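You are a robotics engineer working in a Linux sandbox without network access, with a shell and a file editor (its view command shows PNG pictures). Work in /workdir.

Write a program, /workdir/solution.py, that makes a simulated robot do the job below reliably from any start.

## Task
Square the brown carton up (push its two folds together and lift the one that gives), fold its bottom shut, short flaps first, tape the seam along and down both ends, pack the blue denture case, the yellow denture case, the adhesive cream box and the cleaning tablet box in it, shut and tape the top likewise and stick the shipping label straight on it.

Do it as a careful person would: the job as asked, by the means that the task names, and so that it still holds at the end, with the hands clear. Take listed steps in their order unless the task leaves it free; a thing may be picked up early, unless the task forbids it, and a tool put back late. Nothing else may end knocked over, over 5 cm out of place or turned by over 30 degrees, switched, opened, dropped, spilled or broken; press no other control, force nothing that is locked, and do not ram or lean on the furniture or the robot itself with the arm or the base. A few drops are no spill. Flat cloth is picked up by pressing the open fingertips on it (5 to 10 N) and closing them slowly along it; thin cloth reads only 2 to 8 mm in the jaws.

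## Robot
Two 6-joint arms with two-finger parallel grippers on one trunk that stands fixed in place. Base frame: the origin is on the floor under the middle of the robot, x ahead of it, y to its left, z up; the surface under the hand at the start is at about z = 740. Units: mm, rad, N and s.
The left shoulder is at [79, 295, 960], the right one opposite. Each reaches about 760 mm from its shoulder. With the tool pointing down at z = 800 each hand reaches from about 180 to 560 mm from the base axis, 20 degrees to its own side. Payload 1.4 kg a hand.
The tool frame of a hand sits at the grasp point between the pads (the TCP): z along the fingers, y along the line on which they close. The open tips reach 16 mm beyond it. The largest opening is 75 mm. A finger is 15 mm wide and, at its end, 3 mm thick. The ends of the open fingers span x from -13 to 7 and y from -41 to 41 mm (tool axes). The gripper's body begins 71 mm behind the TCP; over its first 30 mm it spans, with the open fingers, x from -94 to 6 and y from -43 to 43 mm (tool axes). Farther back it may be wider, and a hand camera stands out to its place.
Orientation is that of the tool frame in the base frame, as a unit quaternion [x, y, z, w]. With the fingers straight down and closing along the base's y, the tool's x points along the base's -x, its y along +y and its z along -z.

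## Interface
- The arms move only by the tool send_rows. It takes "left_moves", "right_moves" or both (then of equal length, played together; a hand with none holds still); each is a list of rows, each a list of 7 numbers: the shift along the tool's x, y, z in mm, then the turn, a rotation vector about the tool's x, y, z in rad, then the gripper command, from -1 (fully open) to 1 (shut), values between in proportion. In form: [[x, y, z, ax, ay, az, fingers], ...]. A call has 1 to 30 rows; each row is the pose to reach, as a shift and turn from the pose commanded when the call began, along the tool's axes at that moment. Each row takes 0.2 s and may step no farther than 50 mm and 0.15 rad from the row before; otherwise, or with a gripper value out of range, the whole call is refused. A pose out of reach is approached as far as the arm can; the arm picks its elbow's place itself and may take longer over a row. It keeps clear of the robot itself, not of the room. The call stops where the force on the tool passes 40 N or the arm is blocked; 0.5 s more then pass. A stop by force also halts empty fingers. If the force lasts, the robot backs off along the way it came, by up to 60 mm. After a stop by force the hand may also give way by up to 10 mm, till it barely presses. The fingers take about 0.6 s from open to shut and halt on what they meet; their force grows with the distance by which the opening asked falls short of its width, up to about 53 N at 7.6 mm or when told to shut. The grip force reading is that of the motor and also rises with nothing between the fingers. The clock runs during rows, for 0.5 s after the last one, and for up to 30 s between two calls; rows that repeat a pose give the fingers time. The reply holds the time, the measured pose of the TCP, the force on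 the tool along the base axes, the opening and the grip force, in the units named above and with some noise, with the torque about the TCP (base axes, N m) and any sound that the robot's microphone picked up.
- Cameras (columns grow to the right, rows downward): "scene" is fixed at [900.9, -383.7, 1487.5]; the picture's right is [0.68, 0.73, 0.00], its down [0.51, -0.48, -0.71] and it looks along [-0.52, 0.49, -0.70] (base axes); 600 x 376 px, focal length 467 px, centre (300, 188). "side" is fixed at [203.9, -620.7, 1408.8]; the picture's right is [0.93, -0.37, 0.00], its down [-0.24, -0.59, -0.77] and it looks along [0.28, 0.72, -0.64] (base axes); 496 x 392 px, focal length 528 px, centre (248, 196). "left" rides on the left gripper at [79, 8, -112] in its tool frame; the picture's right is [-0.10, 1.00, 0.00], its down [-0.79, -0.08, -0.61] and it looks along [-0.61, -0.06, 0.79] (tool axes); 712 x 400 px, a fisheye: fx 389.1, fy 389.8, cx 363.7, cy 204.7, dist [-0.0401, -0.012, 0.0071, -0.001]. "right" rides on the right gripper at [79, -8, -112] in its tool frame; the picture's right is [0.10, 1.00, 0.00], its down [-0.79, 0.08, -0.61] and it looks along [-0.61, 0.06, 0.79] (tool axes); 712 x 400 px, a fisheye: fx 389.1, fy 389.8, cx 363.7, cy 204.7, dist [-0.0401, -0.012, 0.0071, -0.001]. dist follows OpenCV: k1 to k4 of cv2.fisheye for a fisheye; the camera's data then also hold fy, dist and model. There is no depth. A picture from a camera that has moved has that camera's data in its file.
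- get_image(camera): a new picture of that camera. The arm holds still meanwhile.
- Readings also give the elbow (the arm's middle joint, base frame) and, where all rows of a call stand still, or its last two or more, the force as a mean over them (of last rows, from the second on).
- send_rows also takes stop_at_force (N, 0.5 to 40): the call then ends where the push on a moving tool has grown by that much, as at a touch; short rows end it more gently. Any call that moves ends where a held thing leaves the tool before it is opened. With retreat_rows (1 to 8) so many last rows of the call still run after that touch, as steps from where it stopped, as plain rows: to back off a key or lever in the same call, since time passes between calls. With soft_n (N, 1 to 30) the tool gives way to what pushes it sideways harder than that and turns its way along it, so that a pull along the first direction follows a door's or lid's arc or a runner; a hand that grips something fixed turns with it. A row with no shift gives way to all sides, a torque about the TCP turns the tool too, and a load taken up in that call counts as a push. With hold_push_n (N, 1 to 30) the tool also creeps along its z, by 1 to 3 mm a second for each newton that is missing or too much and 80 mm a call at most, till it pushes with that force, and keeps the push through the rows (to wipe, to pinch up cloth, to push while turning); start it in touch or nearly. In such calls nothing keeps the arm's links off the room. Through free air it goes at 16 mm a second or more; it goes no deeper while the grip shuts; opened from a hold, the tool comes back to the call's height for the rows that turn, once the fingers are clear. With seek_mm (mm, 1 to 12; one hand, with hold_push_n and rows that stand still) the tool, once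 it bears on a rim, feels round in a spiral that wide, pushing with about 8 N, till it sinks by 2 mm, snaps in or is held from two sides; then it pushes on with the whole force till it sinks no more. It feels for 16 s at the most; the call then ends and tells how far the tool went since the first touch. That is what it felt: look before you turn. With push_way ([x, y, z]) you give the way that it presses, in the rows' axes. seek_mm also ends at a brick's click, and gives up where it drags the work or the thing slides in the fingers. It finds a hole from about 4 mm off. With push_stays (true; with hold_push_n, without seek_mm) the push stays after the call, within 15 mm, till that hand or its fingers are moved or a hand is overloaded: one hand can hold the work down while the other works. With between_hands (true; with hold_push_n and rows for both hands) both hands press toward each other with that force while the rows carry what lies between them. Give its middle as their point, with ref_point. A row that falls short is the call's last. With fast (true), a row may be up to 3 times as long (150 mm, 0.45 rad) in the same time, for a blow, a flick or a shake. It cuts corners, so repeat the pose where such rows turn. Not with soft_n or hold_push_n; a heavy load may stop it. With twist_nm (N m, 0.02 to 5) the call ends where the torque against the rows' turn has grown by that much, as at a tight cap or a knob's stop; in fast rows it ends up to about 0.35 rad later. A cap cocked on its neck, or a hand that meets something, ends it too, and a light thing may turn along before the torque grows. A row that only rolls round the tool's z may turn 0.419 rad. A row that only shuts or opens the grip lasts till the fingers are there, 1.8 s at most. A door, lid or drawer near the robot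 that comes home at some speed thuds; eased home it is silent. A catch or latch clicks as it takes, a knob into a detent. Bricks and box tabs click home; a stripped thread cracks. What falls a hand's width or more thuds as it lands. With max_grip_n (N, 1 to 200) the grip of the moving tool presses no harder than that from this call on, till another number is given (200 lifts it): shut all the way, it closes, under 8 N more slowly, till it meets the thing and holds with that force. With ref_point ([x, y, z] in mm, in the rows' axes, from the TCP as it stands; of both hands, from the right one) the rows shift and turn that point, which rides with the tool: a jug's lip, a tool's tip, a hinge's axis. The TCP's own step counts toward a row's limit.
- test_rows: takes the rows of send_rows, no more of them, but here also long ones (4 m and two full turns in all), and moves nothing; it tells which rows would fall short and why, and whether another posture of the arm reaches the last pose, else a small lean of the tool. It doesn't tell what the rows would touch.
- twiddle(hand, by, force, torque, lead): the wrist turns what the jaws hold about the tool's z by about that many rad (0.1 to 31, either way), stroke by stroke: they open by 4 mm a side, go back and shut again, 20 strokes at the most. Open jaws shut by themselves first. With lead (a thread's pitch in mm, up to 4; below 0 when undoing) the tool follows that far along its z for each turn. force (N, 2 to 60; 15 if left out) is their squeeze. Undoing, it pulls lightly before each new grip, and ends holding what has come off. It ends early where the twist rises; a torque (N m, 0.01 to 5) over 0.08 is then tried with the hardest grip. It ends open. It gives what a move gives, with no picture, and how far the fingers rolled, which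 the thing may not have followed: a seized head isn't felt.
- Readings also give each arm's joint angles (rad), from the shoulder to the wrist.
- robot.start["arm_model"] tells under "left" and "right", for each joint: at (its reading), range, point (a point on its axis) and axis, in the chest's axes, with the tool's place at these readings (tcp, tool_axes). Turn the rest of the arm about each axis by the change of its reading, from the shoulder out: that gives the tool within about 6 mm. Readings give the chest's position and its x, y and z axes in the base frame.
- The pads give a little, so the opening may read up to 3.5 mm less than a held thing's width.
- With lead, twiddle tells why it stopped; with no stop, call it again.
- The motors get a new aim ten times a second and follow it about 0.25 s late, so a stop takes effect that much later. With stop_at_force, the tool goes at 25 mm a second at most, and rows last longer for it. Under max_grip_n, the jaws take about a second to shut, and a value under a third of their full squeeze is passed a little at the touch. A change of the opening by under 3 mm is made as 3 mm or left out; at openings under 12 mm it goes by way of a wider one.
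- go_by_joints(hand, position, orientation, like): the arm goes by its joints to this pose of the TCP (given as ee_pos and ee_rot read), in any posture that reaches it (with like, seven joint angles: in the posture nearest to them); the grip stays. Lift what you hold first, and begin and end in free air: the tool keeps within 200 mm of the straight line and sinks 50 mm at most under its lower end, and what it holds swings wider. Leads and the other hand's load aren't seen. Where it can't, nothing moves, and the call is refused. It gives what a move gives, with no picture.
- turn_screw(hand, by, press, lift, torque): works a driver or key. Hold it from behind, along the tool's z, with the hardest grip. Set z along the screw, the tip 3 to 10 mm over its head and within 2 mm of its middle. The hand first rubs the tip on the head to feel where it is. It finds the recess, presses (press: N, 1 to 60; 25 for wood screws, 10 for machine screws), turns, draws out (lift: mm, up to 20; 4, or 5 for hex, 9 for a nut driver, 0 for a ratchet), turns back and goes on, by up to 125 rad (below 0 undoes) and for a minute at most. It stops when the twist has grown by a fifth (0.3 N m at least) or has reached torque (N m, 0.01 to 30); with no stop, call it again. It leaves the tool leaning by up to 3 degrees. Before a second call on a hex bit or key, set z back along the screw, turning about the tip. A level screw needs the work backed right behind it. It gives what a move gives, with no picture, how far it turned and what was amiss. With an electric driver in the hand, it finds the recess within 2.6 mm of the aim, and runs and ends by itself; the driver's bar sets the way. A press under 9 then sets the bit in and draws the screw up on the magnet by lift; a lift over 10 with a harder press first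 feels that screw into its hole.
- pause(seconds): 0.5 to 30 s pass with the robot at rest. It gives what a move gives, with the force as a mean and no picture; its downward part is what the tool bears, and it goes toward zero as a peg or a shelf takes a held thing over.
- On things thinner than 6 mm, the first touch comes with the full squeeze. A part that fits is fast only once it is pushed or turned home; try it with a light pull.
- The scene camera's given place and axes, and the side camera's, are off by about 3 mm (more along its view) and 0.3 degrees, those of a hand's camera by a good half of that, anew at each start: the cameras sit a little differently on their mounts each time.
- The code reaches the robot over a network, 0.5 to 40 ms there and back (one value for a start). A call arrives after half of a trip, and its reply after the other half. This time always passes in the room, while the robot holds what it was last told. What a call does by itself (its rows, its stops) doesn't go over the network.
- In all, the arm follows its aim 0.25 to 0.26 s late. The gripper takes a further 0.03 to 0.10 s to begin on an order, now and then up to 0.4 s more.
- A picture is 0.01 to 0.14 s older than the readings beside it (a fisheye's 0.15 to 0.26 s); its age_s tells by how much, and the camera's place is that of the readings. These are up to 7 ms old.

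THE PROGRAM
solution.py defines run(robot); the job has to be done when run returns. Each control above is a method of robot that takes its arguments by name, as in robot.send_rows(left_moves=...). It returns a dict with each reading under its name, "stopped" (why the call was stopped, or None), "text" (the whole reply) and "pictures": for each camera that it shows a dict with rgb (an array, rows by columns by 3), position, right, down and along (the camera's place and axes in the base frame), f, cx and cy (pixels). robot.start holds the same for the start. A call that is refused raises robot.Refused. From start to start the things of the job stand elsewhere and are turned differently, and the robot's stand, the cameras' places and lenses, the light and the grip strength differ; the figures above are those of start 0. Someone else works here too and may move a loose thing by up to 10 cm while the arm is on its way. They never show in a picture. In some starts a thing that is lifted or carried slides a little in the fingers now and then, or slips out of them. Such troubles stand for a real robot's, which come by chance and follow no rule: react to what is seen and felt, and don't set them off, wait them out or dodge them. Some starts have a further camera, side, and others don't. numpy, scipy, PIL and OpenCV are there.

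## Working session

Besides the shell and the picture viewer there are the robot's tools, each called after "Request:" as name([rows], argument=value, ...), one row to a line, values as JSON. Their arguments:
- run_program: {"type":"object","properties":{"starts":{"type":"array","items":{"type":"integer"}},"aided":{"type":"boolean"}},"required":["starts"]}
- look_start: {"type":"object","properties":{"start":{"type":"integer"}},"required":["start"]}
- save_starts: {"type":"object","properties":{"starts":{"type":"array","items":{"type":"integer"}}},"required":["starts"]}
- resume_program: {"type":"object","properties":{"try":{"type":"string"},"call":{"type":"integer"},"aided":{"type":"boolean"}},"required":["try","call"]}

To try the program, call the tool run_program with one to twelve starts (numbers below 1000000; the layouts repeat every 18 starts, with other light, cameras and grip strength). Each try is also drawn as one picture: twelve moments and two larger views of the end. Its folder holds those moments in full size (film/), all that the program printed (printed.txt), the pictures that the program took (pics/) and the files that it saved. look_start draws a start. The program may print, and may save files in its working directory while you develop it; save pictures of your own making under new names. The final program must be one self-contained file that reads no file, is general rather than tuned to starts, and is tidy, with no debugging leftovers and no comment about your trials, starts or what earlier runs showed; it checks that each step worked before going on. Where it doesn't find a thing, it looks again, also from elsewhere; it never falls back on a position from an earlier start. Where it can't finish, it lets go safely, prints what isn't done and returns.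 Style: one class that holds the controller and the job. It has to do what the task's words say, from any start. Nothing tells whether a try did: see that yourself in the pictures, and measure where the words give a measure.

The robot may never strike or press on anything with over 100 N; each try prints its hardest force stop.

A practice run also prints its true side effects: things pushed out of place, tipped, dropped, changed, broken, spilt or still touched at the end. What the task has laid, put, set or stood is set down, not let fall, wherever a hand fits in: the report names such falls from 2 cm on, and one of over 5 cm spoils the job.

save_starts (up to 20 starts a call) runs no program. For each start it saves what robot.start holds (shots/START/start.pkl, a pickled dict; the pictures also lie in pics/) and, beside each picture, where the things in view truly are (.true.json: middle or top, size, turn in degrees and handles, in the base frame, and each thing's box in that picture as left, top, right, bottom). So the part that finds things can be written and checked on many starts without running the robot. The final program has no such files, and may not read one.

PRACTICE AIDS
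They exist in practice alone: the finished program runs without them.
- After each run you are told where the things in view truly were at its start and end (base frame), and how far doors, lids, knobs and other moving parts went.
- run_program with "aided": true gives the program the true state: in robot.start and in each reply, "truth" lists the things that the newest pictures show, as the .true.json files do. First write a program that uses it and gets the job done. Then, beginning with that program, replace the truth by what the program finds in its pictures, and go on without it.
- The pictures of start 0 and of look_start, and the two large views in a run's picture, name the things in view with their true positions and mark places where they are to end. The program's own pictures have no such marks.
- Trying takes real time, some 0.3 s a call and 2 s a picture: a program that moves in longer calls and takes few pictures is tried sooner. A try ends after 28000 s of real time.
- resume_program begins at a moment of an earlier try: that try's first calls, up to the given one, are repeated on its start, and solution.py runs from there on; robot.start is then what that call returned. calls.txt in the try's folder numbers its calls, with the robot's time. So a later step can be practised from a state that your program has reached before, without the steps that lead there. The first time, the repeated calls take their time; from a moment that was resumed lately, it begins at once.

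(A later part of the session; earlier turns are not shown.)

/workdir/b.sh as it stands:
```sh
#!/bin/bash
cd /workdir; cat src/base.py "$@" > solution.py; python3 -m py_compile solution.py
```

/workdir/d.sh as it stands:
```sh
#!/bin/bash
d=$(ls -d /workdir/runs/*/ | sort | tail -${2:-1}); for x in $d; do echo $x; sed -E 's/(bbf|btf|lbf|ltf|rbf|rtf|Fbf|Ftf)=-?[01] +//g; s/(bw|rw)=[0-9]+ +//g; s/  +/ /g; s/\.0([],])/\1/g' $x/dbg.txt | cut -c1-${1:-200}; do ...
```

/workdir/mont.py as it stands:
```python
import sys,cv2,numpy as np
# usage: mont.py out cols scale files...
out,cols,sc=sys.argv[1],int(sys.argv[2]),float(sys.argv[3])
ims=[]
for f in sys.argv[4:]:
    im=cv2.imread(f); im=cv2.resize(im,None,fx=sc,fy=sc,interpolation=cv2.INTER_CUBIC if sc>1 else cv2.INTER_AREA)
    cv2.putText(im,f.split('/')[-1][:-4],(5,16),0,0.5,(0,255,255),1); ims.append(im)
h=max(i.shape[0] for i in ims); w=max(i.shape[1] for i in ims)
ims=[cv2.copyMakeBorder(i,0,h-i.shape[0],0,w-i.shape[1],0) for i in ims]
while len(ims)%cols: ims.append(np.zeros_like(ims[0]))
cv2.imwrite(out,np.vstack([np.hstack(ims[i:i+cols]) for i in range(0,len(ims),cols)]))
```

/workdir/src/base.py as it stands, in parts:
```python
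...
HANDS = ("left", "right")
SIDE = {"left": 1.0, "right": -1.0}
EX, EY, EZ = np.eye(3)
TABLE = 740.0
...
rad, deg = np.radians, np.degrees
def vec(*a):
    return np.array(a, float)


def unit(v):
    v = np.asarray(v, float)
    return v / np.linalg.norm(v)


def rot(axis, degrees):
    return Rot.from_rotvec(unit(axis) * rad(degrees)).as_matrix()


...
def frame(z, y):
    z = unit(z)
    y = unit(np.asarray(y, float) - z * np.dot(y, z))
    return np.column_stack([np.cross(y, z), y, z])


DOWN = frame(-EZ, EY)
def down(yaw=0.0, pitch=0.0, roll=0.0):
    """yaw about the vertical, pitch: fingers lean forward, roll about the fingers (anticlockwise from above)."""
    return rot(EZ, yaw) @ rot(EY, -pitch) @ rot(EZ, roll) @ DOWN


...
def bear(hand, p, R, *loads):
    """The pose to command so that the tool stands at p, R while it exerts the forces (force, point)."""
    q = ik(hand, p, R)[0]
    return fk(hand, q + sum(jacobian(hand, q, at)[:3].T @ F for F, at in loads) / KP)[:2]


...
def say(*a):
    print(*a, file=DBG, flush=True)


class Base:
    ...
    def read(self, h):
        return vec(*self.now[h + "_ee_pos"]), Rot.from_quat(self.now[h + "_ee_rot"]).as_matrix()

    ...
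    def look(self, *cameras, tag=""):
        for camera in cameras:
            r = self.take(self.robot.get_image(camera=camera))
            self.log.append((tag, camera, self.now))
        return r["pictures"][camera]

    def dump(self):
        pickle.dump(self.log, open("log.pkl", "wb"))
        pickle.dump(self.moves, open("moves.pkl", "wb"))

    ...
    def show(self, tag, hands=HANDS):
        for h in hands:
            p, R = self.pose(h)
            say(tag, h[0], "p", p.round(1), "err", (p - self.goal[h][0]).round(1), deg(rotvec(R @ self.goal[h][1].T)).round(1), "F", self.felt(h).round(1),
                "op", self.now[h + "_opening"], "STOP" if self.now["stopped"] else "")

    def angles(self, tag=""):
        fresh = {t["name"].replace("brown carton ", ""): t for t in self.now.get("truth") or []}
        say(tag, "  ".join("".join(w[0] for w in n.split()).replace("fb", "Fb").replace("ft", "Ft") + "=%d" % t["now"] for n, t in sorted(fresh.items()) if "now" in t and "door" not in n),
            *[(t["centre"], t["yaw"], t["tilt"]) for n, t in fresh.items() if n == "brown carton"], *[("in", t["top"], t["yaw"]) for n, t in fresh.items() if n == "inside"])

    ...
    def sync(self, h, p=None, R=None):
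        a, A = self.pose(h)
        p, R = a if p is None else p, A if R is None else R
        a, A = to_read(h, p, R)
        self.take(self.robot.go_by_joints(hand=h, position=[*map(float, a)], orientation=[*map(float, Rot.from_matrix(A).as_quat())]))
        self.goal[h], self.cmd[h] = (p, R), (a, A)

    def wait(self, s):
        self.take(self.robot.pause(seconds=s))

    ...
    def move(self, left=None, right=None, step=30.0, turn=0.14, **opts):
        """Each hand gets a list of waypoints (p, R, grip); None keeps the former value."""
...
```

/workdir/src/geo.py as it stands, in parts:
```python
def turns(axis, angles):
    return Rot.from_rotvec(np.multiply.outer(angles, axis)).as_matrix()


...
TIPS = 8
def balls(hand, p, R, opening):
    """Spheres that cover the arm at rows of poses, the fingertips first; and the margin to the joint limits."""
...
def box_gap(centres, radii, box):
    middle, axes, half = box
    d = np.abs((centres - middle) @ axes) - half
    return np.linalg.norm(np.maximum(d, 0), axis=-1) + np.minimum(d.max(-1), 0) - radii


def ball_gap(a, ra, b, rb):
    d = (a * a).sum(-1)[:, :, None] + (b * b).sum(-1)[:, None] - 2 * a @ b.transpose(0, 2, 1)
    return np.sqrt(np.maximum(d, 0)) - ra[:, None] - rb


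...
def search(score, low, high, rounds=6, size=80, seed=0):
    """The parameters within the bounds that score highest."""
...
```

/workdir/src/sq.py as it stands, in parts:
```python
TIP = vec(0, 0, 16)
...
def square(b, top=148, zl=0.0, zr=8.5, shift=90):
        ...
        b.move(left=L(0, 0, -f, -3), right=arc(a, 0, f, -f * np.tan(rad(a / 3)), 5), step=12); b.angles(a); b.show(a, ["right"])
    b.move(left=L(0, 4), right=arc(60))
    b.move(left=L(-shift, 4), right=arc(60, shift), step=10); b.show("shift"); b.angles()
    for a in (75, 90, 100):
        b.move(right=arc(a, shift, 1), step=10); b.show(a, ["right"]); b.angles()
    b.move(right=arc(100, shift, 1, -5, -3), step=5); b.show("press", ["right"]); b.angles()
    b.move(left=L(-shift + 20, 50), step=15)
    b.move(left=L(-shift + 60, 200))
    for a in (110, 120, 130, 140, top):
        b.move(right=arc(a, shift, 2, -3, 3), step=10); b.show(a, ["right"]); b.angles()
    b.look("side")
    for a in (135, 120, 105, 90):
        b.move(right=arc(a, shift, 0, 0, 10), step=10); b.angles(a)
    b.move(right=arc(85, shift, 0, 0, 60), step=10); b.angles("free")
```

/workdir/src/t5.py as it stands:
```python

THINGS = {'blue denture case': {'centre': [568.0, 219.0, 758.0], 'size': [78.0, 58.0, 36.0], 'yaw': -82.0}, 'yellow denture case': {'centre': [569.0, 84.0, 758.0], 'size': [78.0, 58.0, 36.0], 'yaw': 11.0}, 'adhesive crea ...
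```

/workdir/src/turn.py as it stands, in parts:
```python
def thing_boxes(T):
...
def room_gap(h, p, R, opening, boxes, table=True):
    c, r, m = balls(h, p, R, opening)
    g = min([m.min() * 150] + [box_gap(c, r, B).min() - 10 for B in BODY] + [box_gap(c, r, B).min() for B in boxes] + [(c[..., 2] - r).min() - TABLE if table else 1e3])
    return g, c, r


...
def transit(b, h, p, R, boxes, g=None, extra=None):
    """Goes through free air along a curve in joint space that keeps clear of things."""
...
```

View /workdir/v/a.png

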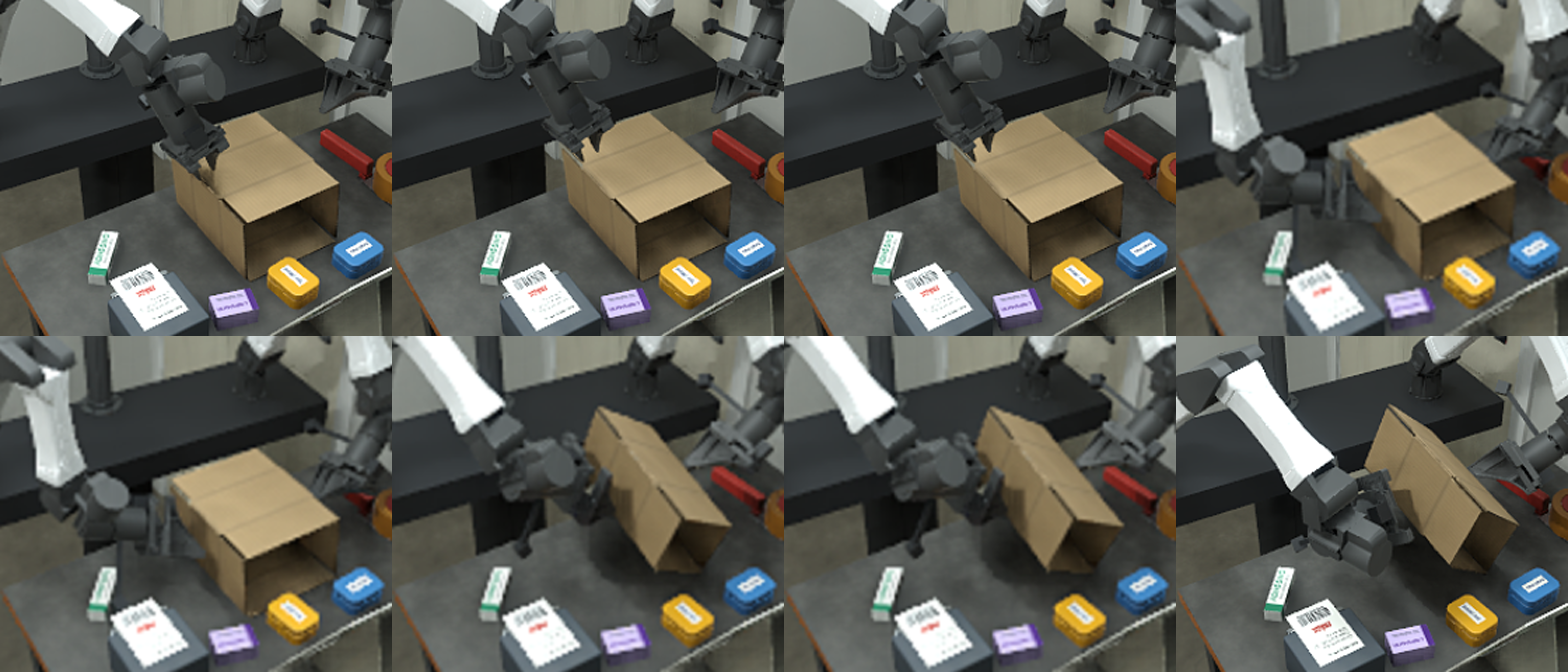

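```bash
cd /workdir
cat >> src/turn.py <<'EOF'


def hoist(b, c0, C0, end, c1, yaw1, sag=8):
    """end: -1 bottom, +1 top flap. C0: carton axes with Y up. Stands the carton with that end up."""
    boxes = thing_boxes(b.truth)
    X, up, out = C0[:, 0], C0[:, 1], C0[:, 2] * end
    axis = np.cross(out, up)
    dyaw = yaw1 - deg(np.arctan2(-out[1], -out[0]))
    hinge0 = c0 + up * 70 + out * 48
    back = rot(EZ, dyaw) @ -out
    hinge1 = c1 * (1, 1, 0) + EZ * (TABLE + 168) + back * 70
    ks = np.array([0, 0, 0.25, 0.5, 0.75, 1, 1])
    hinges = hinge0 + (hinge1 - back * 45 - hinge0) * ks[:, None] * (1, 1, 0) + np.outer((0, 0, 50, 75, 75, 55, 0), EZ)
    hinges[-1] = hinge1
    def poses(x, side):
        bend, slant, along = x
        R0 = frame(-out * np.cos(rad(slant)) + X * np.sin(rad(slant)), up * side)
        tilt = bend + (90 + sag - bend) * ks
        tilt[-1] = 90
        D = turns(EZ, rad(dyaw * ks)) @ turns(axis, rad(tilt))
        p, R = hinges + D @ (out * 48 + X * along), D @ R0
        p[0] = hinge0 + out * 70 + X * along + D[0] @ (-out * 22 + up * (38 * np.tan(rad(bend)) + 15 - 37))
        return p, R
    def score(x, h, side):
        p, R = poses(x, side)
        g, c, r = room_gap(h, p, R, 40, boxes)
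        c0_, r0_, _ = balls(h, p[:1], R[:1], 75)
        walls = min(box_gap(c0_, r0_, (c0 + X * s * 95, C0, vec(2, 70, 118))).min() for s in (-1, 1))
        return min(g, walls + 15, box_gap(c0_[:, 26:], r0_[26:], (c0, C0, vec(95, 70, 120))).min(), 45) - 0.3 * x[0] - 0.1 * abs(x[2])
    found = [(search(lambda x: score(x, h, side), (10, -60, -40), (45, 60, 40), rounds=4, size=42), h, side) for h in HANDS for side in (-1, 1)]
    say("hoist", found)
    (x, sc), h, side = max(found, key=lambda f: f[0][1])
    p, R = poses(x, side)
    transit(b, h, p[0] - R[0][:, 2] * 60, R[0], boxes + [(c0, C0, vec(95, 70, 120))], -1)
    b.move(**{h: (p[0], R[0])}, step=15); b.angles("in")
    b.move(**{h: [(p[1], R[1], -0.5)] + [(None, None, 1)] * 4}, step=10); b.angles("shut"); b.show("shut", [h])
    for k in range(2, 7):
        b.move(**{h: (p[k], R[k])}, step=15 if k < 6 else 8, turn=0.08); b.angles(k)
        if k == 5:
            b.look("scene")
    b.move(**{h: [(None, None, 0)] * 3}); b.angles("open")
    b.move(**{h: (p[6] - R[6][:, 2] * 70,)}, step=15); b.angles("free")
    return h
EOF
cat > e12.py <<'EOF'

def run(robot):
    b = Base(robot)
    b.truth.update(THINGS)
    b.sync("left"); b.sync("right")
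    u = rot(EZ, 4) @ EX; v = rot(EZ, 4) @ EY
    c = vec(399, 104, 813)
    C0 = np.column_stack([v, EZ, u])
    own = [(c, C0, vec(95, 70, 120))]
    transit(b, "left", vec(300, 360, 1000), down(0, 20), thing_boxes(b.truth) + own)
    hoist(b, c, C0, -1, c - u * 30, 4)
    b.look("side", "scene"); b.angles()
    b.dump()
EOF
./b.sh src/geo.py src/sq.py src/turn.py src/t5.py e12.py
```

```text
(no output)
```

Request:
resume_program(try="runs/019_start5", call=40, aided=true)

```text
start 5: the program ran to its end; ended at 77 s after 16 calls; force stops 0; side effects: pk carton back bottom is still touched; picture: runs/025_start5/film.png
truly, at the start (base frame, mm): blue denture case middle [568.0, 219.0, 758.0], turned -82.0 degrees; brown carton inside top [348.0, 178.0, 813.0], turned -86.0 degrees; yellow denture case middle [569.0, 84.0, 758.0], turned 11.0 degrees; adhesive cream box middle [366.0, -171.0, 752.0], turned 144.0 degrees; cleaning tablet box middle [573.0, -31.0, 757.0], turned -102.0 degrees; shipping label middle [530.0, -160.0, 815.0], turned -86.0 degrees; brown carton left bottom flap middle [308.0, 200.0, 748.0], turned to 0.0 degrees (shut 90.0, open 0.0); brown carton left wall middle [388.0, 206.0, 748.0], turned to 2.0 degrees (shut 90.0, open 0.0); brown carton front bottom flap middle [306.0, 175.0, 742.0], turned to 0.0 degrees (shut 90.0, open 0.0); brown carton left top flap middle [468.0, 211.0, 748.0], turned to 0.0 degrees (shut 90.0, open 0.0); brown carton front top flap middle [474.0, 187.0, 742.0], turned to 0.0 degrees (shut 90.0, open 0.0); brown carton back bottom flap middle [316.0, 35.0, 751.0], turned to 0.0 degrees (shut 90.0, open 0.0); brown carton back wall middle [400.0, 41.0, 751.0], turned to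 178.0 degrees (shut 90.0, open 0.0); red tape gun middle [418.0, 395.0, 769.0], turned 9.0 degrees; brown carton right bottom flap middle [322.0, 10.0, 744.0], turned to -0.0 degrees (shut 90.0, open 0.0); brown carton right wall middle [402.0, 16.0, 744.0], turned to 2.0 degrees (shut 90.0, open 0.0)
truly, at the end (base frame, mm): brown carton middle [275.0, 171.0, 859.0], turned -111.0 degrees; blue denture case middle [568.0, 219.0, 758.0], turned -82.0 degrees; brown carton inside top [342.0, 144.0, 901.0], turned -111.0 degrees; yellow denture case middle [583.0, 85.0, 758.0], turned 3.0 degrees; adhesive cream box middle [366.0, -171.0, 752.0], turned 144.0 degrees; cleaning tablet box middle [573.0, -31.0, 757.0], turned -102.0 degrees; shipping label middle [530.0, -160.0, 815.0], turned -86.0 degrees; brown carton back bottom flap middle [397.0, 79.0, 941.0], turned to -15.8 degrees (shut 90.0, open 0.0); brown carton right bottom flap middle [296.0, 37.0, 939.0], turned to -0.0 degrees (shut 90.0, open 0.0); brown carton left bottom flap middle [368.0, 216.0, 939.0], turned to 0.0 degrees (shut 90.0, open 0.0); brown carton back wall middle [388.0, 82.0, 859.0], turned to 107.1 degrees (shut 90.0, open 0.0); brown carton right wall middle [296.0, 36.0, 859.0], turned to 72.9 degrees (shut 90.0, open 0.0); brown carton front bottom flap middle [276.0, 170.0, 943.0], turned to 0.9 degrees (shut 90.0, open 0.0); brown carton left wall middle [368.0, 216.0, 859.0], turned to 72.9 degrees (shut 90.0, open 0.0); brown carton back top flap middle [388.0, 82.0, 775.0], turned to 1.1 degrees (shut 90.0, open 0.0); brown carton right top flap middle [296.0, 37.0, 779.0], turned to 0.1 degrees (shut 90.0, open 0.0)
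truly, parts that move: brown carton left bottom flap turns from 90 (shut) to 0 (open) degrees: 0 at the start, 0 to 0 on the way, 0 at the end; brown carton left wall turns from 90 (shut) to 0 (open) degrees: 2 at the start, 2 to 84.3 on the way, 72.9 at the end; brown carton front bottom flap turns from 90 (shut) to 0 (open) degrees: 0 at the start, 0 to 0.9 on the way, 0.9 at the end; brown carton left top flap turns from 90 (shut) to 0 (open) degrees: 0 at the start, 0 to 0 on the way, 0 at the end; brown carton front top flap turns from 90 (shut) to 0 (open) degrees: 0 at the start, 0 to 0 on the way, 0 at the end; brown carton back bottom flap turns from 90 (shut) to 0 (open) degrees: 0 at the start, -41 to 1.3 on the way, -15.8 at the end; brown carton back wall turns from 90 (shut) to 0 (open) degrees: 178 at the start, 95.7 to 178 on the way, 107.1 at the end; brown carton right bottom flap turns from 90 (shut) to 0 (open) degrees: -0 at the start, -0 to -0 on the way, -0 at the end
```

```bash
cd /workdir; ./d.sh 330; d=$(ls -d runs/*/ | tail -1); python3 mont.py v/a.png 2 1.0 $(ls $d/pics/*scene.png | tail -2)
```

```text
/workdir/runs/025_start5/
hoist [((array([ 45. , -27.98, 9.05]), np.float64(-0.4232819500887738)), 'left', -1), ((array([ 42.87, -29.52, 0.02]), np.float64(23.336533773313104)), 'left', 1), ((array([ 32.02, 39.87, -30.78]), np.float64(14.028958610711316)), 'right', -1), ((array([ 12.06, 33.58, -40. ]), np.float64(-27.209720717691425)), 'right', 1)]
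transit left -7 [133. 139. 118. 100. 84. 71. 61. 54. 48. 43. 39. 37. 35. 35. 35. 35. 35. 34. 32. 29. 25.]
in lw=78 ([402, 116, 742], -86, 0)
shut bbf=-36 lw=63 ([408, 138, 745], -87, 4)
shut l p [321.5 92.5 929.6] err [ 5.5 -5.7 13.9] [-1.4 -2.9 -0.8] F [-0.3 0.1 -2.6] op 2.7 
2 bbf=-32 lw=63 ([370, 140, 781], -85, 22) ('in', [358, 139, 863], -85.0)
3 bbf=-41 lw=63 ([354, 148, 796], -85, 28) ('in', [351, 144, 879], -85.0)
4 bbf=-35 lw=45 ([318, 181, 832], -88, 50) ('in', [346, 178, 910], -88.0)
5 bbf=-18 lw=70 ([230, 119, 860], -89, 84) ('in', [297, 120, 910], -89.0)
6 bbf=-9 lw=69 ([246, 120, 859], -89, 90) ('in', [318, 121, 901], -89.0)
open bbf=-15 lw=72 ([279, 178, 871], -115, 95) ('in', [347, 146, 906], -115.0)
free bbf=-15 lw=72 ([275, 171, 859], -111, 90) ('in', [342, 144, 901], -111.0)
 bbf=-15 lw=72 ([275, 171, 859], -111, 90) ('in', [342, 144, 901], -111.0)
```

View /workdir/v/a.png

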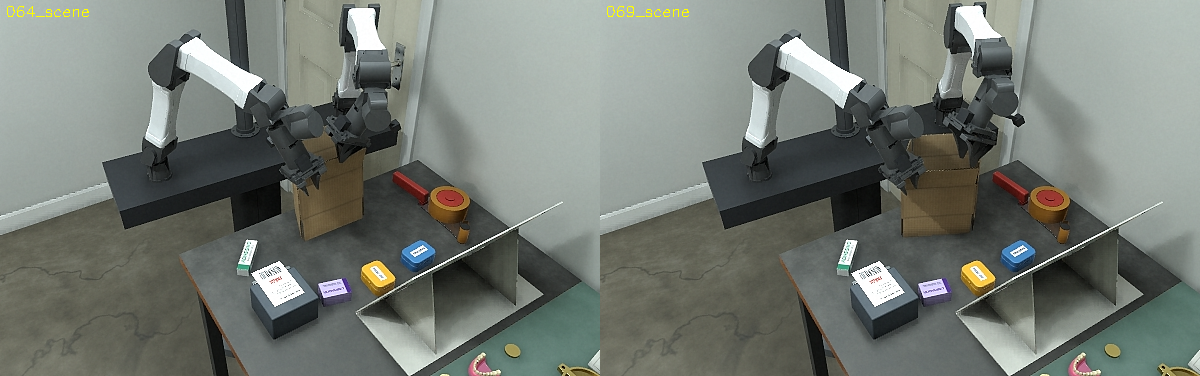

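```bash
cd /workdir; cat > src/fold.py <<'EOF'


def stand_frame(T, end):
    """Middle, seam direction (leftward) of the standing carton, from the truth."""
    f = T["brown carton"]
    X = rot(EZ, f["yaw"]) @ EX
    X = X if X[1] > 0 else -X
    lw, rw = T["left wall"], T["right wall"]
    return (vec(*lw["centre"]) + vec(*rw["centre"])) / 2, X


def flap_box(c, N, long, theta):
    """The flap over the wall with outward normal N, folded in by theta (degrees, one or many)."""
    th = rad(np.atleast_1d(theta).astype(float))[:, None]
    f, n = EZ * np.cos(th) - N * np.sin(th), N * np.cos(th) + EZ * np.sin(th)
    hinge = c + (N * 70 + EZ * 48 if long else N * 95 + EZ * 44.5)
    return (hinge + 35 * f)[:, None], np.stack([np.cross(f, n), f, n], -1), vec(95 if long else 67, 35, 1.5)


def leaning(x):
    """Tool axes from its lean toward x and y and its roll, in degrees."""
    x = np.atleast_2d(rad(x))
    return Rot.from_rotvec(x[:, [1, 0, 2]] * (1, -1, 0)).as_matrix() @ turns(EZ, x[:, 2]) @ DOWN


def plan_pair(c, X, N, long, thetas, others, boxes, r=52):
    """Both hands fold the flaps over the walls N (left hand) and -N (right hand)."""
    k = np.linspace(0, 1, len(thetas))[:, None]
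    flaps = {h: flap_box(c, N * SIDE[h], long, thetas) for h in HANDS}
    T = np.cross(EZ, N)
    body = (c, np.column_stack([X, np.cross(EZ, X), EZ]), vec(95, 70, 48))
    def poses(x):
        out = {}
        for h, y in zip(HANDS, (x[:6], x[6:12])):
            R = leaning(y[:3] + k * y[3:])
            m, A, _ = flaps[h]
            out[h] = m[:, 0] + A[:, :, 1] * (r - 35) + A[:, :, 2] * 3 + T * x[12] - R @ TIP, R
        return out
    def score(x):
        P = poses(x)
        gs, S = [], []
        for h in HANDS:
            g, cs, rs = room_gap(h, *P[h], 0, boxes + others)
            reach = np.minimum(np.linalg.norm(cs - (P[h][0] + P[h][1] @ TIP)[:, None], axis=-1) / 150, 1)
            gs += [g, (box_gap(cs, rs, flaps[h]) / reach)[:, TIPS:].min(), box_gap(cs, rs, flaps[HANDS[h == "left"]]).min() + 5]
            S += [cs, rs]
        return min(*gs, ball_gap(*S).min() - 5, 30) - 0.02 * np.abs(x[[3, 4, 5, 9, 10, 11]]).sum() - 0.1 * abs(x[12])
    lo, hi = (-40, -60, -180, -30, -30, -1), (60, 60, 180, 30, 30, 1)
    x, sc = search(score, lo + lo + (-40,), hi + hi + (40,), rounds=25, size=100)
    say("pair", x.round(), sc)
    return poses(x)


def fold_pair(b, c, X, long, top, hold, short_at=90):
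    Y = np.cross(EZ, X)
    N = (Y if Y[0] < 0 else -Y) if long else X
    boxes = thing_boxes(b.truth)
    others = [flap_box(c, X * s, False, short_at) if long else flap_box(c, Y * s, True, 0) for s in (-1, 1)]
    thetas = np.linspace(-20, top, 9)
    P = plan_pair(c, X, N, long, thetas, [] if long else others, boxes)
    own = [(c, np.column_stack([X, Y, EZ]), vec(95, 70, 120))]
    for h in HANDS:
        transit(b, h, P[h][0][0] + N * SIDE[h] * 10, P[h][1][0], boxes + own, 1)
    W = lambda k, f=0: {h: bear(h, P[h][0][k], P[h][1][k], (-EZ * f, P[h][0][k])) for h in HANDS}
    for k in range(9):
        b.move(**W(k), step=8); b.angles(round(thetas[k]))
    b.move(**W(8, 3), step=8); b.show("held"); b.angles()
    b.look("scene")
    b.wait(hold); b.angles("held")
    for k in (6, 4, 2, 0):
        b.move(**W(k), step=12)
    b.angles("free")
    for _ in range(3):
        b.wait(10); b.angles("10s")
EOF
python3 - <<'EOF'
s=open('/workdir/src/sq.py').read()
s=s.replace('''    b.look("side")
    for a in (135''','''    b.wait(15)
    for a in (135''').replace("130, 140, top)","130, 138)")
open('/workdir/src/sq.py','w').write(s)
EOF
cat > e12.py <<'EOF'

def run(robot):
    b = Base(robot)
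    b.truth.update(THINGS)
    square(b)
    for _ in range(3):
        b.wait(10); b.angles("10s")
    f = b.truth["brown carton"]
    v = -rot(EZ, f["yaw"]) @ EX; u = np.cross(v, EZ)
    c = vec(*f["centre"]) + EZ * 71
    C0 = np.column_stack([v, EZ, u])
    own = [(c, C0, vec(95, 70, 120))]
    transit(b, "right", vec(300, -250, 1000), down(0, 20), thing_boxes(b.truth) + own)
    hoist(b, c, C0, -1, c - u * 10, 4)
    b.look("side", "scene"); b.angles()
    c, X = stand_frame(b.truth, -1); say(c, X)
    fold_pair(b, c, X, False, 140, 10)
    b.dump()
EOF
./b.sh src/geo.py src/sq.py src/turn.py src/fold.py src/t5.py e12.py
```

```text
(no output)
```

Request:
run_program(starts=[5], aided=true)

```text
start 5: the program crashed; ended at 95 s after 42 calls; force stops 0; side effects: none; picture: runs/026_start5/film.png
truly, at the start (base frame, mm): blue denture case middle [568.0, 219.0, 758.0], turned -82.0 degrees; brown carton inside top [348.0, 178.0, 813.0], turned -86.0 degrees; yellow denture case middle [569.0, 84.0, 758.0], turned 11.0 degrees; adhesive cream box middle [366.0, -171.0, 752.0], turned 144.0 degrees; cleaning tablet box middle [573.0, -31.0, 757.0], turned -102.0 degrees; shipping label middle [530.0, -160.0, 815.0], turned -86.0 degrees; brown carton left bottom flap middle [308.0, 200.0, 748.0], turned to 0.0 degrees (shut 90.0, open 0.0); brown carton left wall middle [388.0, 206.0, 748.0], turned to 2.0 degrees (shut 90.0, open 0.0); brown carton front bottom flap middle [306.0, 175.0, 742.0], turned to 0.0 degrees (shut 90.0, open 0.0); brown carton left top flap middle [468.0, 211.0, 748.0], turned to 0.0 degrees (shut 90.0, open 0.0); brown carton front top flap middle [474.0, 187.0, 742.0], turned to 0.0 degrees (shut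 90.0, open 0.0); brown carton back bottom flap middle [316.0, 35.0, 751.0], turned to 0.0 degrees (shut 90.0, open 0.0); brown carton back wall middle [400.0, 41.0, 751.0], turned to 178.0 degrees (shut 90.0, open 0.0); red tape gun middle [418.0, 395.0, 769.0], turned 9.0 degrees; brown carton right bottom flap middle [322.0, 10.0, 744.0], turned to -0.0 degrees (shut 90.0, open 0.0); brown carton right wall middle [402.0, 16.0, 744.0], turned to 2.0 degrees (shut 90.0, open 0.0)
truly, at the end (base frame, mm): brown carton middle [395.0, 104.0, 742.0], turned -85.0 degrees; blue denture case middle [568.0, 219.0, 758.0], turned -82.0 degrees; brown carton inside top [353.0, 101.0, 813.0], turned -85.0 degrees; yellow denture case middle [569.0, 84.0, 758.0], turned 11.0 degrees; adhesive cream box middle [366.0, -171.0, 752.0], turned 144.0 degrees; cleaning tablet box middle [573.0, -31.0, 757.0], turned -102.0 degrees; shipping label middle [530.0, -160.0, 815.0], turned -86.0 degrees; brown carton back wall middle [395.0, 103.0, 885.0], turned to 90.6 degrees (shut 90.0, open 0.0); brown carton right wall middle [403.0, 7.0, 814.0], turned to 89.4 degrees (shut 90.0, open 0.0); brown carton back bottom flap middle [311.0, 96.0, 885.0], turned to 0.0 degrees (shut 90.0, open 0.0); brown carton left wall middle [387.0, 200.0, 814.0], turned to 89.4 degrees (shut 90.0, open 0.0); brown carton right bottom flap middle [323.0, 1.0, 813.0], turned to -0.0 degrees (shut 90.0, open 0.0); brown carton back top flap middle [478.0, 110.0, 885.0], turned to 0.0 degrees (shut 90.0, open 0.0); brown carton left top flap middle [467.0, 207.0, 814.0], turned to 0.0 degrees (shut 90.0, open 0.0); brown carton right top flap middle [482.0, 14.0, 813.0], turned to -0.0 degrees (shut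 90.0, open 0.0); brown carton left bottom flap middle [307.0, 194.0, 814.0], turned to 0.0 degrees (shut 90.0, open 0.0)
truly, parts that move: brown carton left bottom flap turns from 90 (shut) to 0 (open) degrees: 0 at the start, 0 to 0 on the way, 0 at the end; brown carton left wall turns from 90 (shut) to 0 (open) degrees: 2 at the start, 2 to 135 on the way, 89.4 at the end; brown carton front bottom flap turns from 90 (shut) to 0 (open) degrees: 0 at the start, 0 to 0 on the way, 0 at the end; brown carton left top flap turns from 90 (shut) to 0 (open) degrees: 0 at the start, 0 to 0 on the way, 0 at the end; brown carton front top flap turns from 90 (shut) to 0 (open) degrees: 0 at the start, 0 to 0 on the way, 0 at the end; brown carton back bottom flap turns from 90 (shut) to 0 (open) degrees: 0 at the start, 0 to 0 on the way, 0 at the end; brown carton back wall turns from 90 (shut) to 0 (open) degrees: 178 at the start, 45 to 178 on the way, 90.6 at the end; brown carton right bottom flap turns from 90 (shut) to 0 (open) degrees: -0 at the start, -0 to -0 on the way, -0 at the end
Traceback (most recent call last):
  File "solution.py", line 668, in run
    f = b.truth["brown carton"]
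        ~~~~~~~^^^^^^^^^^^^^^^^
KeyError: 'brown carton'
```

```bash
cd /workdir; ./d.sh 230 | tail -n +36 | grep -v transit; d=$(ls -d runs/*/ | tail -1); python3 mont.py v/a.png 2 1.0 $(ls $d/pics/*scene.png | tail -2)
```

```text
135 lw=135 ('in', [353, 101, 813], -85.0)
120 lw=117 ('in', [353, 101, 813], -85.0)
105 lw=102 ('in', [353, 101, 813], -85.0)
90 lw=89 ('in', [353, 101, 813], -85.0)
free lw=89 ('in', [353, 101, 813], -85.0)
10s lw=89 ('in', [353, 101, 813], -85.0)
10s lw=89 ('in', [353, 101, 813], -85.0)
10s lw=89 ('in', [353, 101, 813], -85.0)
```

View /workdir/v/a.png

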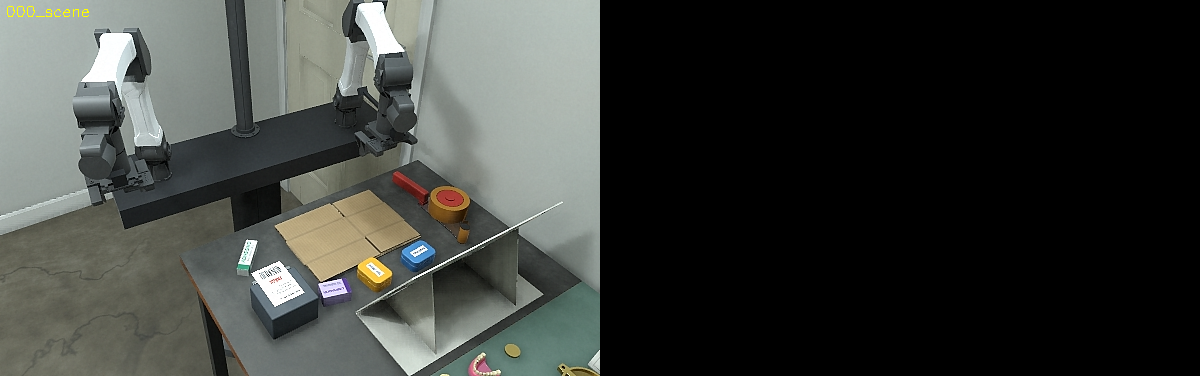

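```bash
cd /workdir; python3 - <<'EOF'
s=open('/workdir/src/fold.py').read()
a=s.index("def stand_frame"); e=s.index("def flap_box")
s=s[:a]+'''def stand_frame(b, z=860):
    """Middle, seam direction (leftward) of the standing carton, from the truth."""
    for n in ("inside", "brown carton", "left wall", "right wall"):
        b.truth.pop(n, None)
    b.look("side"); b.look("scene")
    T = b.truth
    if "inside" in T:
        c, X = vec(*T["inside"]["top"]), rot(EZ, T["inside"]["yaw"]) @ EX
    else:
        l, r = vec(*T["left wall"]["centre"]), vec(*T["right wall"]["centre"])
        c, X = (l + r) / 2, unit(l - r)
    c[2] = z
    return c, X if X[1] > 0 else -X


'''+s[e:]
open('/workdir/src/fold.py','w').write(s)
EOF
cat > e12.py <<'EOF'

def run(robot):
    b = Base(robot)
    b.truth.update(THINGS)
    b.sync("left"); b.sync("right")
    v = rot(EZ, 5) @ EY; u = np.cross(v, EZ)
    c = vec(395, 104, 813)
    C0 = np.column_stack([v, EZ, u])
    own = [(c, C0, vec(95, 70, 120))]
    transit(b, "right", vec(300, -250, 1000), down(0, 20), thing_boxes(b.truth) + own)
    hoist(b, c, C0, -1, c - u * 10, 4)
    c, X = stand_frame(b); say(c, X)
    fold_pair(b, c, X, False, 140, 10)
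    b.dump()
EOF
./b.sh src/geo.py src/sq.py src/turn.py src/fold.py src/t5.py e12.py
```

```text
(no output)
```

Request:
resume_program(try="runs/026_start5", call=42, aided=true)

```text
start 5: the program ran to its end; ended at 195 s after 37 calls; force stops 0; side effects: pk carton back bottom is still touched; picture: runs/027_start5/film.png
truly, at the start (base frame, mm): blue denture case middle [568.0, 219.0, 758.0], turned -82.0 degrees; brown carton inside top [348.0, 178.0, 813.0], turned -86.0 degrees; yellow denture case middle [569.0, 84.0, 758.0], turned 11.0 degrees; adhesive cream box middle [366.0, -171.0, 752.0], turned 144.0 degrees; cleaning tablet box middle [573.0, -31.0, 757.0], turned -102.0 degrees; shipping label middle [530.0, -160.0, 815.0], turned -86.0 degrees; brown carton left bottom flap middle [308.0, 200.0, 748.0], turned to 0.0 degrees (shut 90.0, open 0.0); brown carton left wall middle [388.0, 206.0, 748.0], turned to 2.0 degrees (shut 90.0, open 0.0); brown carton front bottom flap middle [306.0, 175.0, 742.0], turned to 0.0 degrees (shut 90.0, open 0.0); brown carton left top flap middle [468.0, 211.0, 748.0], turned to 0.0 degrees (shut 90.0, open 0.0); brown carton front top flap middle [474.0, 187.0, 742.0], turned to 0.0 degrees (shut 90.0, open 0.0); brown carton back bottom flap middle [316.0, 35.0, 751.0], turned to 0.0 degrees (shut 90.0, open 0.0); brown carton back wall middle [400.0, 41.0, 751.0], turned to 178.0 degrees (shut 90.0, open 0.0); red tape gun middle [418.0, 395.0, 769.0], turned 9.0 degrees; brown carton right bottom flap middle [322.0, 10.0, 744.0], turned to -0.0 degrees (shut 90.0, open 0.0); brown carton right wall middle [402.0, 16.0, 744.0], turned to 2.0 degrees (shut 90.0, open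 0.0)
truly, at the end (base frame, mm): brown carton middle [258.0, 192.0, 931.0], turned -72.0 degrees; blue denture case middle [568.0, 219.0, 758.0], turned -82.0 degrees; brown carton inside top [337.0, 218.0, 930.0], turned -72.0 degrees; yellow denture case middle [586.0, 84.0, 758.0], turned 3.0 degrees; adhesive cream box middle [366.0, -171.0, 752.0], turned 144.0 degrees; cleaning tablet box middle [573.0, -31.0, 757.0], turned -102.0 degrees; shipping label middle [530.0, -160.0, 815.0], turned -86.0 degrees; brown carton back bottom flap middle [414.0, 192.0, 949.0], turned to 17.3 degrees (shut 90.0, open 0.0); brown carton left bottom flap middle [328.0, 296.0, 950.0], turned to 0.0 degrees (shut 90.0, open 0.0); brown carton right wall middle [352.0, 89.0, 924.0], turned to 68.0 degrees (shut 90.0, open 0.0); brown carton right bottom flap middle [386.0, 110.0, 993.0], turned to -9.7 degrees (shut 90.0, open 0.0); brown carton front bottom flap middle [293.0, 220.0, 1002.0], turned to -1.3 degrees (shut 90.0, open 0.0); brown carton back wall middle [387.0, 166.0, 875.0], turned to 112.0 degrees (shut 90.0, open 0.0); brown carton left wall middle [293.0, 269.0, 882.0], turned to 68.0 degrees (shut 90.0, open 0.0); brown carton right top flap middle [317.0, 62.0, 857.0], turned to -1.3 degrees (shut 90.0, open 0.0); brown carton back top flap middle [350.0, 138.0, 805.0], turned to 1.4 degrees (shut 90.0, open 0.0)
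truly, parts that move: brown carton left bottom flap turns from 90 (shut) to 0 (open) degrees: 0 at the start, 0 to 0 on the way, 0 at the end; brown carton left wall turns from 90 (shut) to 0 (open) degrees: 2 at the start, 2 to 135 on the way, 68 at the end; brown carton front bottom flap turns from 90 (shut) to 0 (open) degrees: 0 at the start, -2.6 to 0.9 on the way, -1.3 at the end; brown carton left top flap turns from 90 (shut) to 0 (open) degrees: 0 at the start, -3.3 to 0 on the way, -1.1 at the end; brown carton front top flap turns from 90 (shut) to 0 (open) degrees: 0 at the start, 0 to 2.4 on the way, 2.4 at the end; brown carton back bottom flap turns from 90 (shut) to 0 (open) degrees: 0 at the start, -37 to 46.3 on the way, 17.3 at the end; brown carton back wall turns from 90 (shut) to 0 (open) degrees: 178 at the start, 45 to 178 on the way, 112 at the end; brown carton right bottom flap turns from 90 (shut) to 0 (open) degrees: -0 at the start, -23.4 to 8.1 on the way, -9.7 at the end
```

```bash
cd /workdir; ./d.sh 230 | grep -v transit; d=$(ls -d runs/*/ | tail -1); python3 mont.py v/a.png 2 1.0 $(ls $d/pics/*scene.png | tail -2)
```

```text
/workdir/runs/027_start5/
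hoist [((array([ 45. , -30.6 , 6.01]), np.float64(-2.982353333123396)), 'left', -1), ((array([ 43.43, -32.06, 0.16]), np.float64(21.98948073478554)), 'left', 1), ((array([30.38, 46.77, -1.19]), np.float64(11.455411841275756)), 'ri
in lw=84 ('in', [358, 101, 813], -86.0)
shut bbf=-37 lw=74 ('in', [372, 111, 817], -85.0)
shut l p [319.9 88.6 936.2] err [ 7.4 -8.3 20.2] [-1.9 -3.9 -0.9] F [ 0.6 -0.6 -3.9] op 2.7 
2 bbf=-35 lw=75 ('in', [363, 115, 856], -84.0)
3 bbf=-33 lw=74 ('in', [359, 114, 887], -84.0)
4 bbf=-33 lw=69 ('in', [366, 122, 902], -85.0)
5 bbf=-33 lw=64 ('in', [386, 129, 908], -87.0)
6 bbf=-6 ltf=-3 lw=63 ('in', [434, 130, 909], -88.0)
open bbf=-12 lw=68 ('in', [420, 128, 916], -89.0)
free bbf=-13 Ftf=2 lw=73 ('in', [415, 128, 916], -89.0)
[415. 128. 860.] [-0.02 1. -0. ]
pair [ -2. -40. -70. 2. 22. -0. 0. 40. -12. 20. -30. -0. 12.] 8.306419258732419
-20 bbf=-12 lw=77 ([265, 180, 865], -72, 91) ('in', [333, 205, 906], -72.0)
0 bbf=-13 lw=76 ([262, 167, 861], -73, 90) ('in', [331, 190, 903], -73.0)
20 bbf=-13 lw=75 ([261, 153, 859], -73, 90) ('in', [329, 174, 901], -73.0)
40 bbf=-12 lw=72 rbf=7 ([261, 147, 860], -72, 90) ('in', [329, 168, 903], -72.0)
60 bbf=-12 lw=56 rbf=8 ([265, 180, 862], -71, 89) ('in', [333, 201, 906], -71.0)
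80 bbf=-8 btf=2 lw=50 rbf=4 ([272, 188, 859], -70, 90) ('in', [340, 213, 901], -70.0)
100 bbf=11 btf=8 lw=50 rbf=-4 rtf=-2 ([301, 186, 876], -70, 101) ('in', [374, 213, 904], -70.0)
120 bbf=30 btf=10 lw=56 rbf=-14 rtf=-3 ([329, 178, 893], -70, 113) ('in', [407, 206, 903], -70.0)
140 bbf=45 btf=10 lw=60 rbf=-22 rtf=-2 ([345, 168, 905], -69, 127) ('in', [422, 198, 896], -69.0)
held l p [462.9 193.2 929.7] err [63.9 -0.2 54.2] [ -2.8 -17. 1.3] F [ -1.5 -2.4 -16.4] op 2.7 
held r p [398.8 56.5 878.1] err [ 6.5 -1.5 10.2] [ 0.8 -1.2 -0.7] F [ 0.1 1.1 -3. ] op 0.0 
 bbf=46 btf=9 Fbf=-2 lw=61 rbf=-22 rtf=-2 ([345, 165, 906], -69, 128) ('in', [422, 195, 895], -69.0)
held bbf=46 btf=9 Fbf=-2 lw=61 rbf=-22 rtf=-2 ([345, 165, 906], -69, 128) ('in', [422, 195, 895], -69.0)
free bbf=17 lw=68 rbf=-9 ([258, 192, 931], -72, 120) ('in', [337, 218, 930], -72.0)
10s bbf=17 lw=68 rbf=-9 ([258, 192, 931], -72, 120) ('in', [337, 218, 930], -72.0)
10s bbf=17 lw=68 rbf=-9 ([258, 192, 931], -72, 120) ('in', [337, 218, 930], -72.0)
10s bbf=17 lw=68 rbf=-9 ([258, 192, 931], -72, 120) ('in', [337, 218, 930], -72.0)
```

View /workdir/v/a.png

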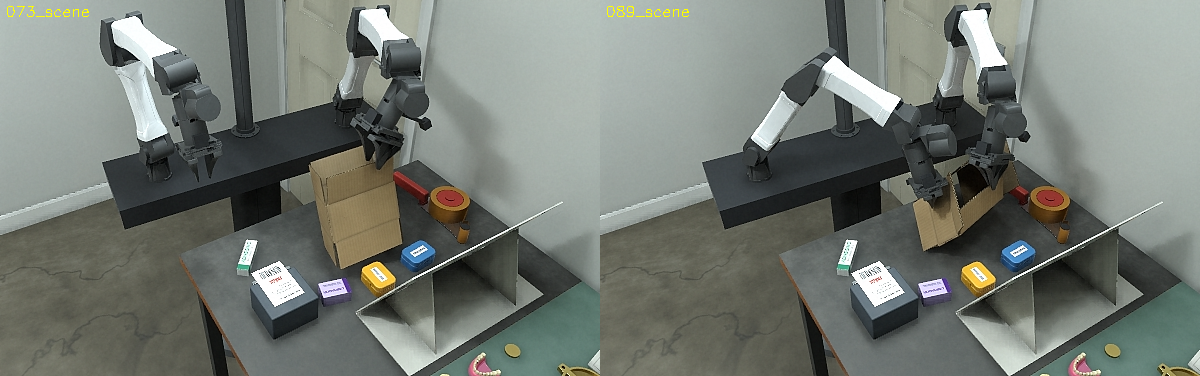

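```bash
cd /workdir; python3 - <<'EOF'
s=open('/workdir/src/turn.py').read()
a=s.index("    ks = np.array([0, 0, 0.25"); e=s.index("    def score(x, h, side):")
s=s[:a]+'''    ks = np.array([0, 0, 0.5, 1, 1, 1, 1, 1])
    edge = hinge1 - back * 140 - EZ * 168
    arc = [edge + back * (140 * np.sin(a) - 168 * np.cos(a)) + EZ * (168 * np.sin(a) + 140 * np.cos(a)) for a in rad((57, 57, 68, 79, 90))]
    top = arc[0] + EZ * 18
    hinges = np.array([hinge0, hinge0 + EZ * 30, (hinge0 + top) / 2 + EZ * 25, top] + [a + EZ * 3 for a in arc[1:]])
    def poses(x, side):
        bend, slant, along = x
        R0 = frame(-out * np.cos(rad(slant)) + X * np.sin(rad(slant)), up * side)
        tilt = bend + (90 - bend) * ks
        D = turns(EZ, rad(dyaw * ks)) @ turns(axis, rad(tilt))
        p, R = hinges + D @ (out * 48 + X * along), D @ R0
        p[0] = hinge0 + out * 70 + X * along + D[0] @ (-out * 22 + up * (38 * np.tan(rad(bend)) + 20 - 37))
        return p, R
'''+s[e:]
a=s.index("    for k in range(2, 7):"); e=s.index("    return h\n")
s=s[:a]+'''    for k in range(2, 8):
        b.move(**{h: (p[k], R[k])}, step=12, turn=0.08); b.angles(k); b.show(k, [h])
    b.move(**{h: [(None, None, 0.2)] * 3}); b.angles("open")
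    b.move(**{h: (p[7] + EZ * 70,)}, step=15); b.angles("free")
'''+s[e:]
open('/workdir/src/turn.py','w').write(s)
EOF
./b.sh src/geo.py src/sq.py src/turn.py src/fold.py src/t5.py e12.py
```

```text
(no output)
```

Request:
resume_program(try="runs/026_start5", call=42, aided=true)

```text
start 5: the program ran to its end; ended at 201 s after 37 calls; force stops 0; side effects: none; picture: runs/028_start5/film.png
truly, at the start (base frame, mm): blue denture case middle [568.0, 219.0, 758.0], turned -82.0 degrees; brown carton inside top [348.0, 178.0, 813.0], turned -86.0 degrees; yellow denture case middle [569.0, 84.0, 758.0], turned 11.0 degrees; adhesive cream box middle [366.0, -171.0, 752.0], turned 144.0 degrees; cleaning tablet box middle [573.0, -31.0, 757.0], turned -102.0 degrees; shipping label middle [530.0, -160.0, 815.0], turned -86.0 degrees; brown carton left bottom flap middle [308.0, 200.0, 748.0], turned to 0.0 degrees (shut 90.0, open 0.0); brown carton left wall middle [388.0, 206.0, 748.0], turned to 2.0 degrees (shut 90.0, open 0.0); brown carton front bottom flap middle [306.0, 175.0, 742.0], turned to 0.0 degrees (shut 90.0, open 0.0); brown carton left top flap middle [468.0, 211.0, 748.0], turned to 0.0 degrees (shut 90.0, open 0.0); brown carton front top flap middle [474.0, 187.0, 742.0], turned to 0.0 degrees (shut 90.0, open 0.0); brown carton back bottom flap middle [316.0, 35.0, 751.0], turned to 0.0 degrees (shut 90.0, open 0.0); brown carton back wall middle [400.0, 41.0, 751.0], turned to 178.0 degrees (shut 90.0, open 0.0); red tape gun middle [418.0, 395.0, 769.0], turned 9.0 degrees; brown carton right bottom flap middle [322.0, 10.0, 744.0], turned to -0.0 degrees (shut 90.0, open 0.0); brown carton right wall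 middle [402.0, 16.0, 744.0], turned to 2.0 degrees (shut 90.0, open 0.0)
truly, at the end (base frame, mm): brown carton middle [287.0, 88.0, 859.0], turned -88.0 degrees; blue denture case middle [568.0, 219.0, 758.0], turned -82.0 degrees; brown carton inside top [359.0, 91.0, 901.0], turned -88.0 degrees; yellow denture case middle [569.0, 84.0, 758.0], turned 11.0 degrees; adhesive cream box middle [366.0, -171.0, 752.0], turned 144.0 degrees; cleaning tablet box middle [573.0, -31.0, 757.0], turned -102.0 degrees; shipping label middle [530.0, -160.0, 815.0], turned -86.0 degrees; brown carton right bottom flap middle [363.0, 26.0, 913.0], turned to 74.8 degrees (shut 90.0, open 0.0); brown carton left bottom flap middle [355.0, 150.0, 909.0], turned to 81.3 degrees (shut 90.0, open 0.0); brown carton left wall middle [355.0, 185.0, 859.0], turned to 87.2 degrees (shut 90.0, open 0.0); brown carton right wall middle [363.0, -9.0, 859.0], turned to 87.2 degrees (shut 90.0, open 0.0); brown carton front bottom flap middle [287.0, 88.0, 943.0], turned to -0.7 degrees (shut 90.0, open 0.0); brown carton back bottom flap middle [435.0, 88.0, 943.0], turned to -5.8 degrees (shut 90.0, open 0.0); brown carton back wall middle [431.0, 88.0, 859.0], turned to 92.8 degrees (shut 90.0, open 0.0); brown carton left top flap middle [355.0, 185.0, 779.0], turned to 0.0 degrees (shut 90.0, open 0.0); brown carton right top flap middle [363.0, -9.0, 779.0], turned to 0.0 degrees (shut 90.0, open 0.0)
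truly, parts that move: brown carton left bottom flap turns from 90 (shut) to 0 (open) degrees: 0 at the start, 0 to 136.1 on the way, 81.3 at the end; brown carton left wall turns from 90 (shut) to 0 (open) degrees: 2 at the start, 2 to 89.4 on the way, 87.2 at the end; brown carton front bottom flap turns from 90 (shut) to 0 (open) degrees: 0 at the start, -0.7 to 0.7 on the way, -0.7 at the end; brown carton left top flap turns from 90 (shut) to 0 (open) degrees: 0 at the start, 0 to 0 on the way, 0 at the end; brown carton front top flap turns from 90 (shut) to 0 (open) degrees: 0 at the start, 0 to 0.1 on the way, 0.1 at the end; brown carton back bottom flap turns from 90 (shut) to 0 (open) degrees: 0 at the start, -30.1 to 3.9 on the way, -5.8 at the end; brown carton back wall turns from 90 (shut) to 0 (open) degrees: 178 at the start, 90.6 to 178 on the way, 92.8 at the end; brown carton right bottom flap turns from 90 (shut) to 0 (open) degrees: -0 at the start, -0 to 124.8 on the way, 74.8 at the end
```

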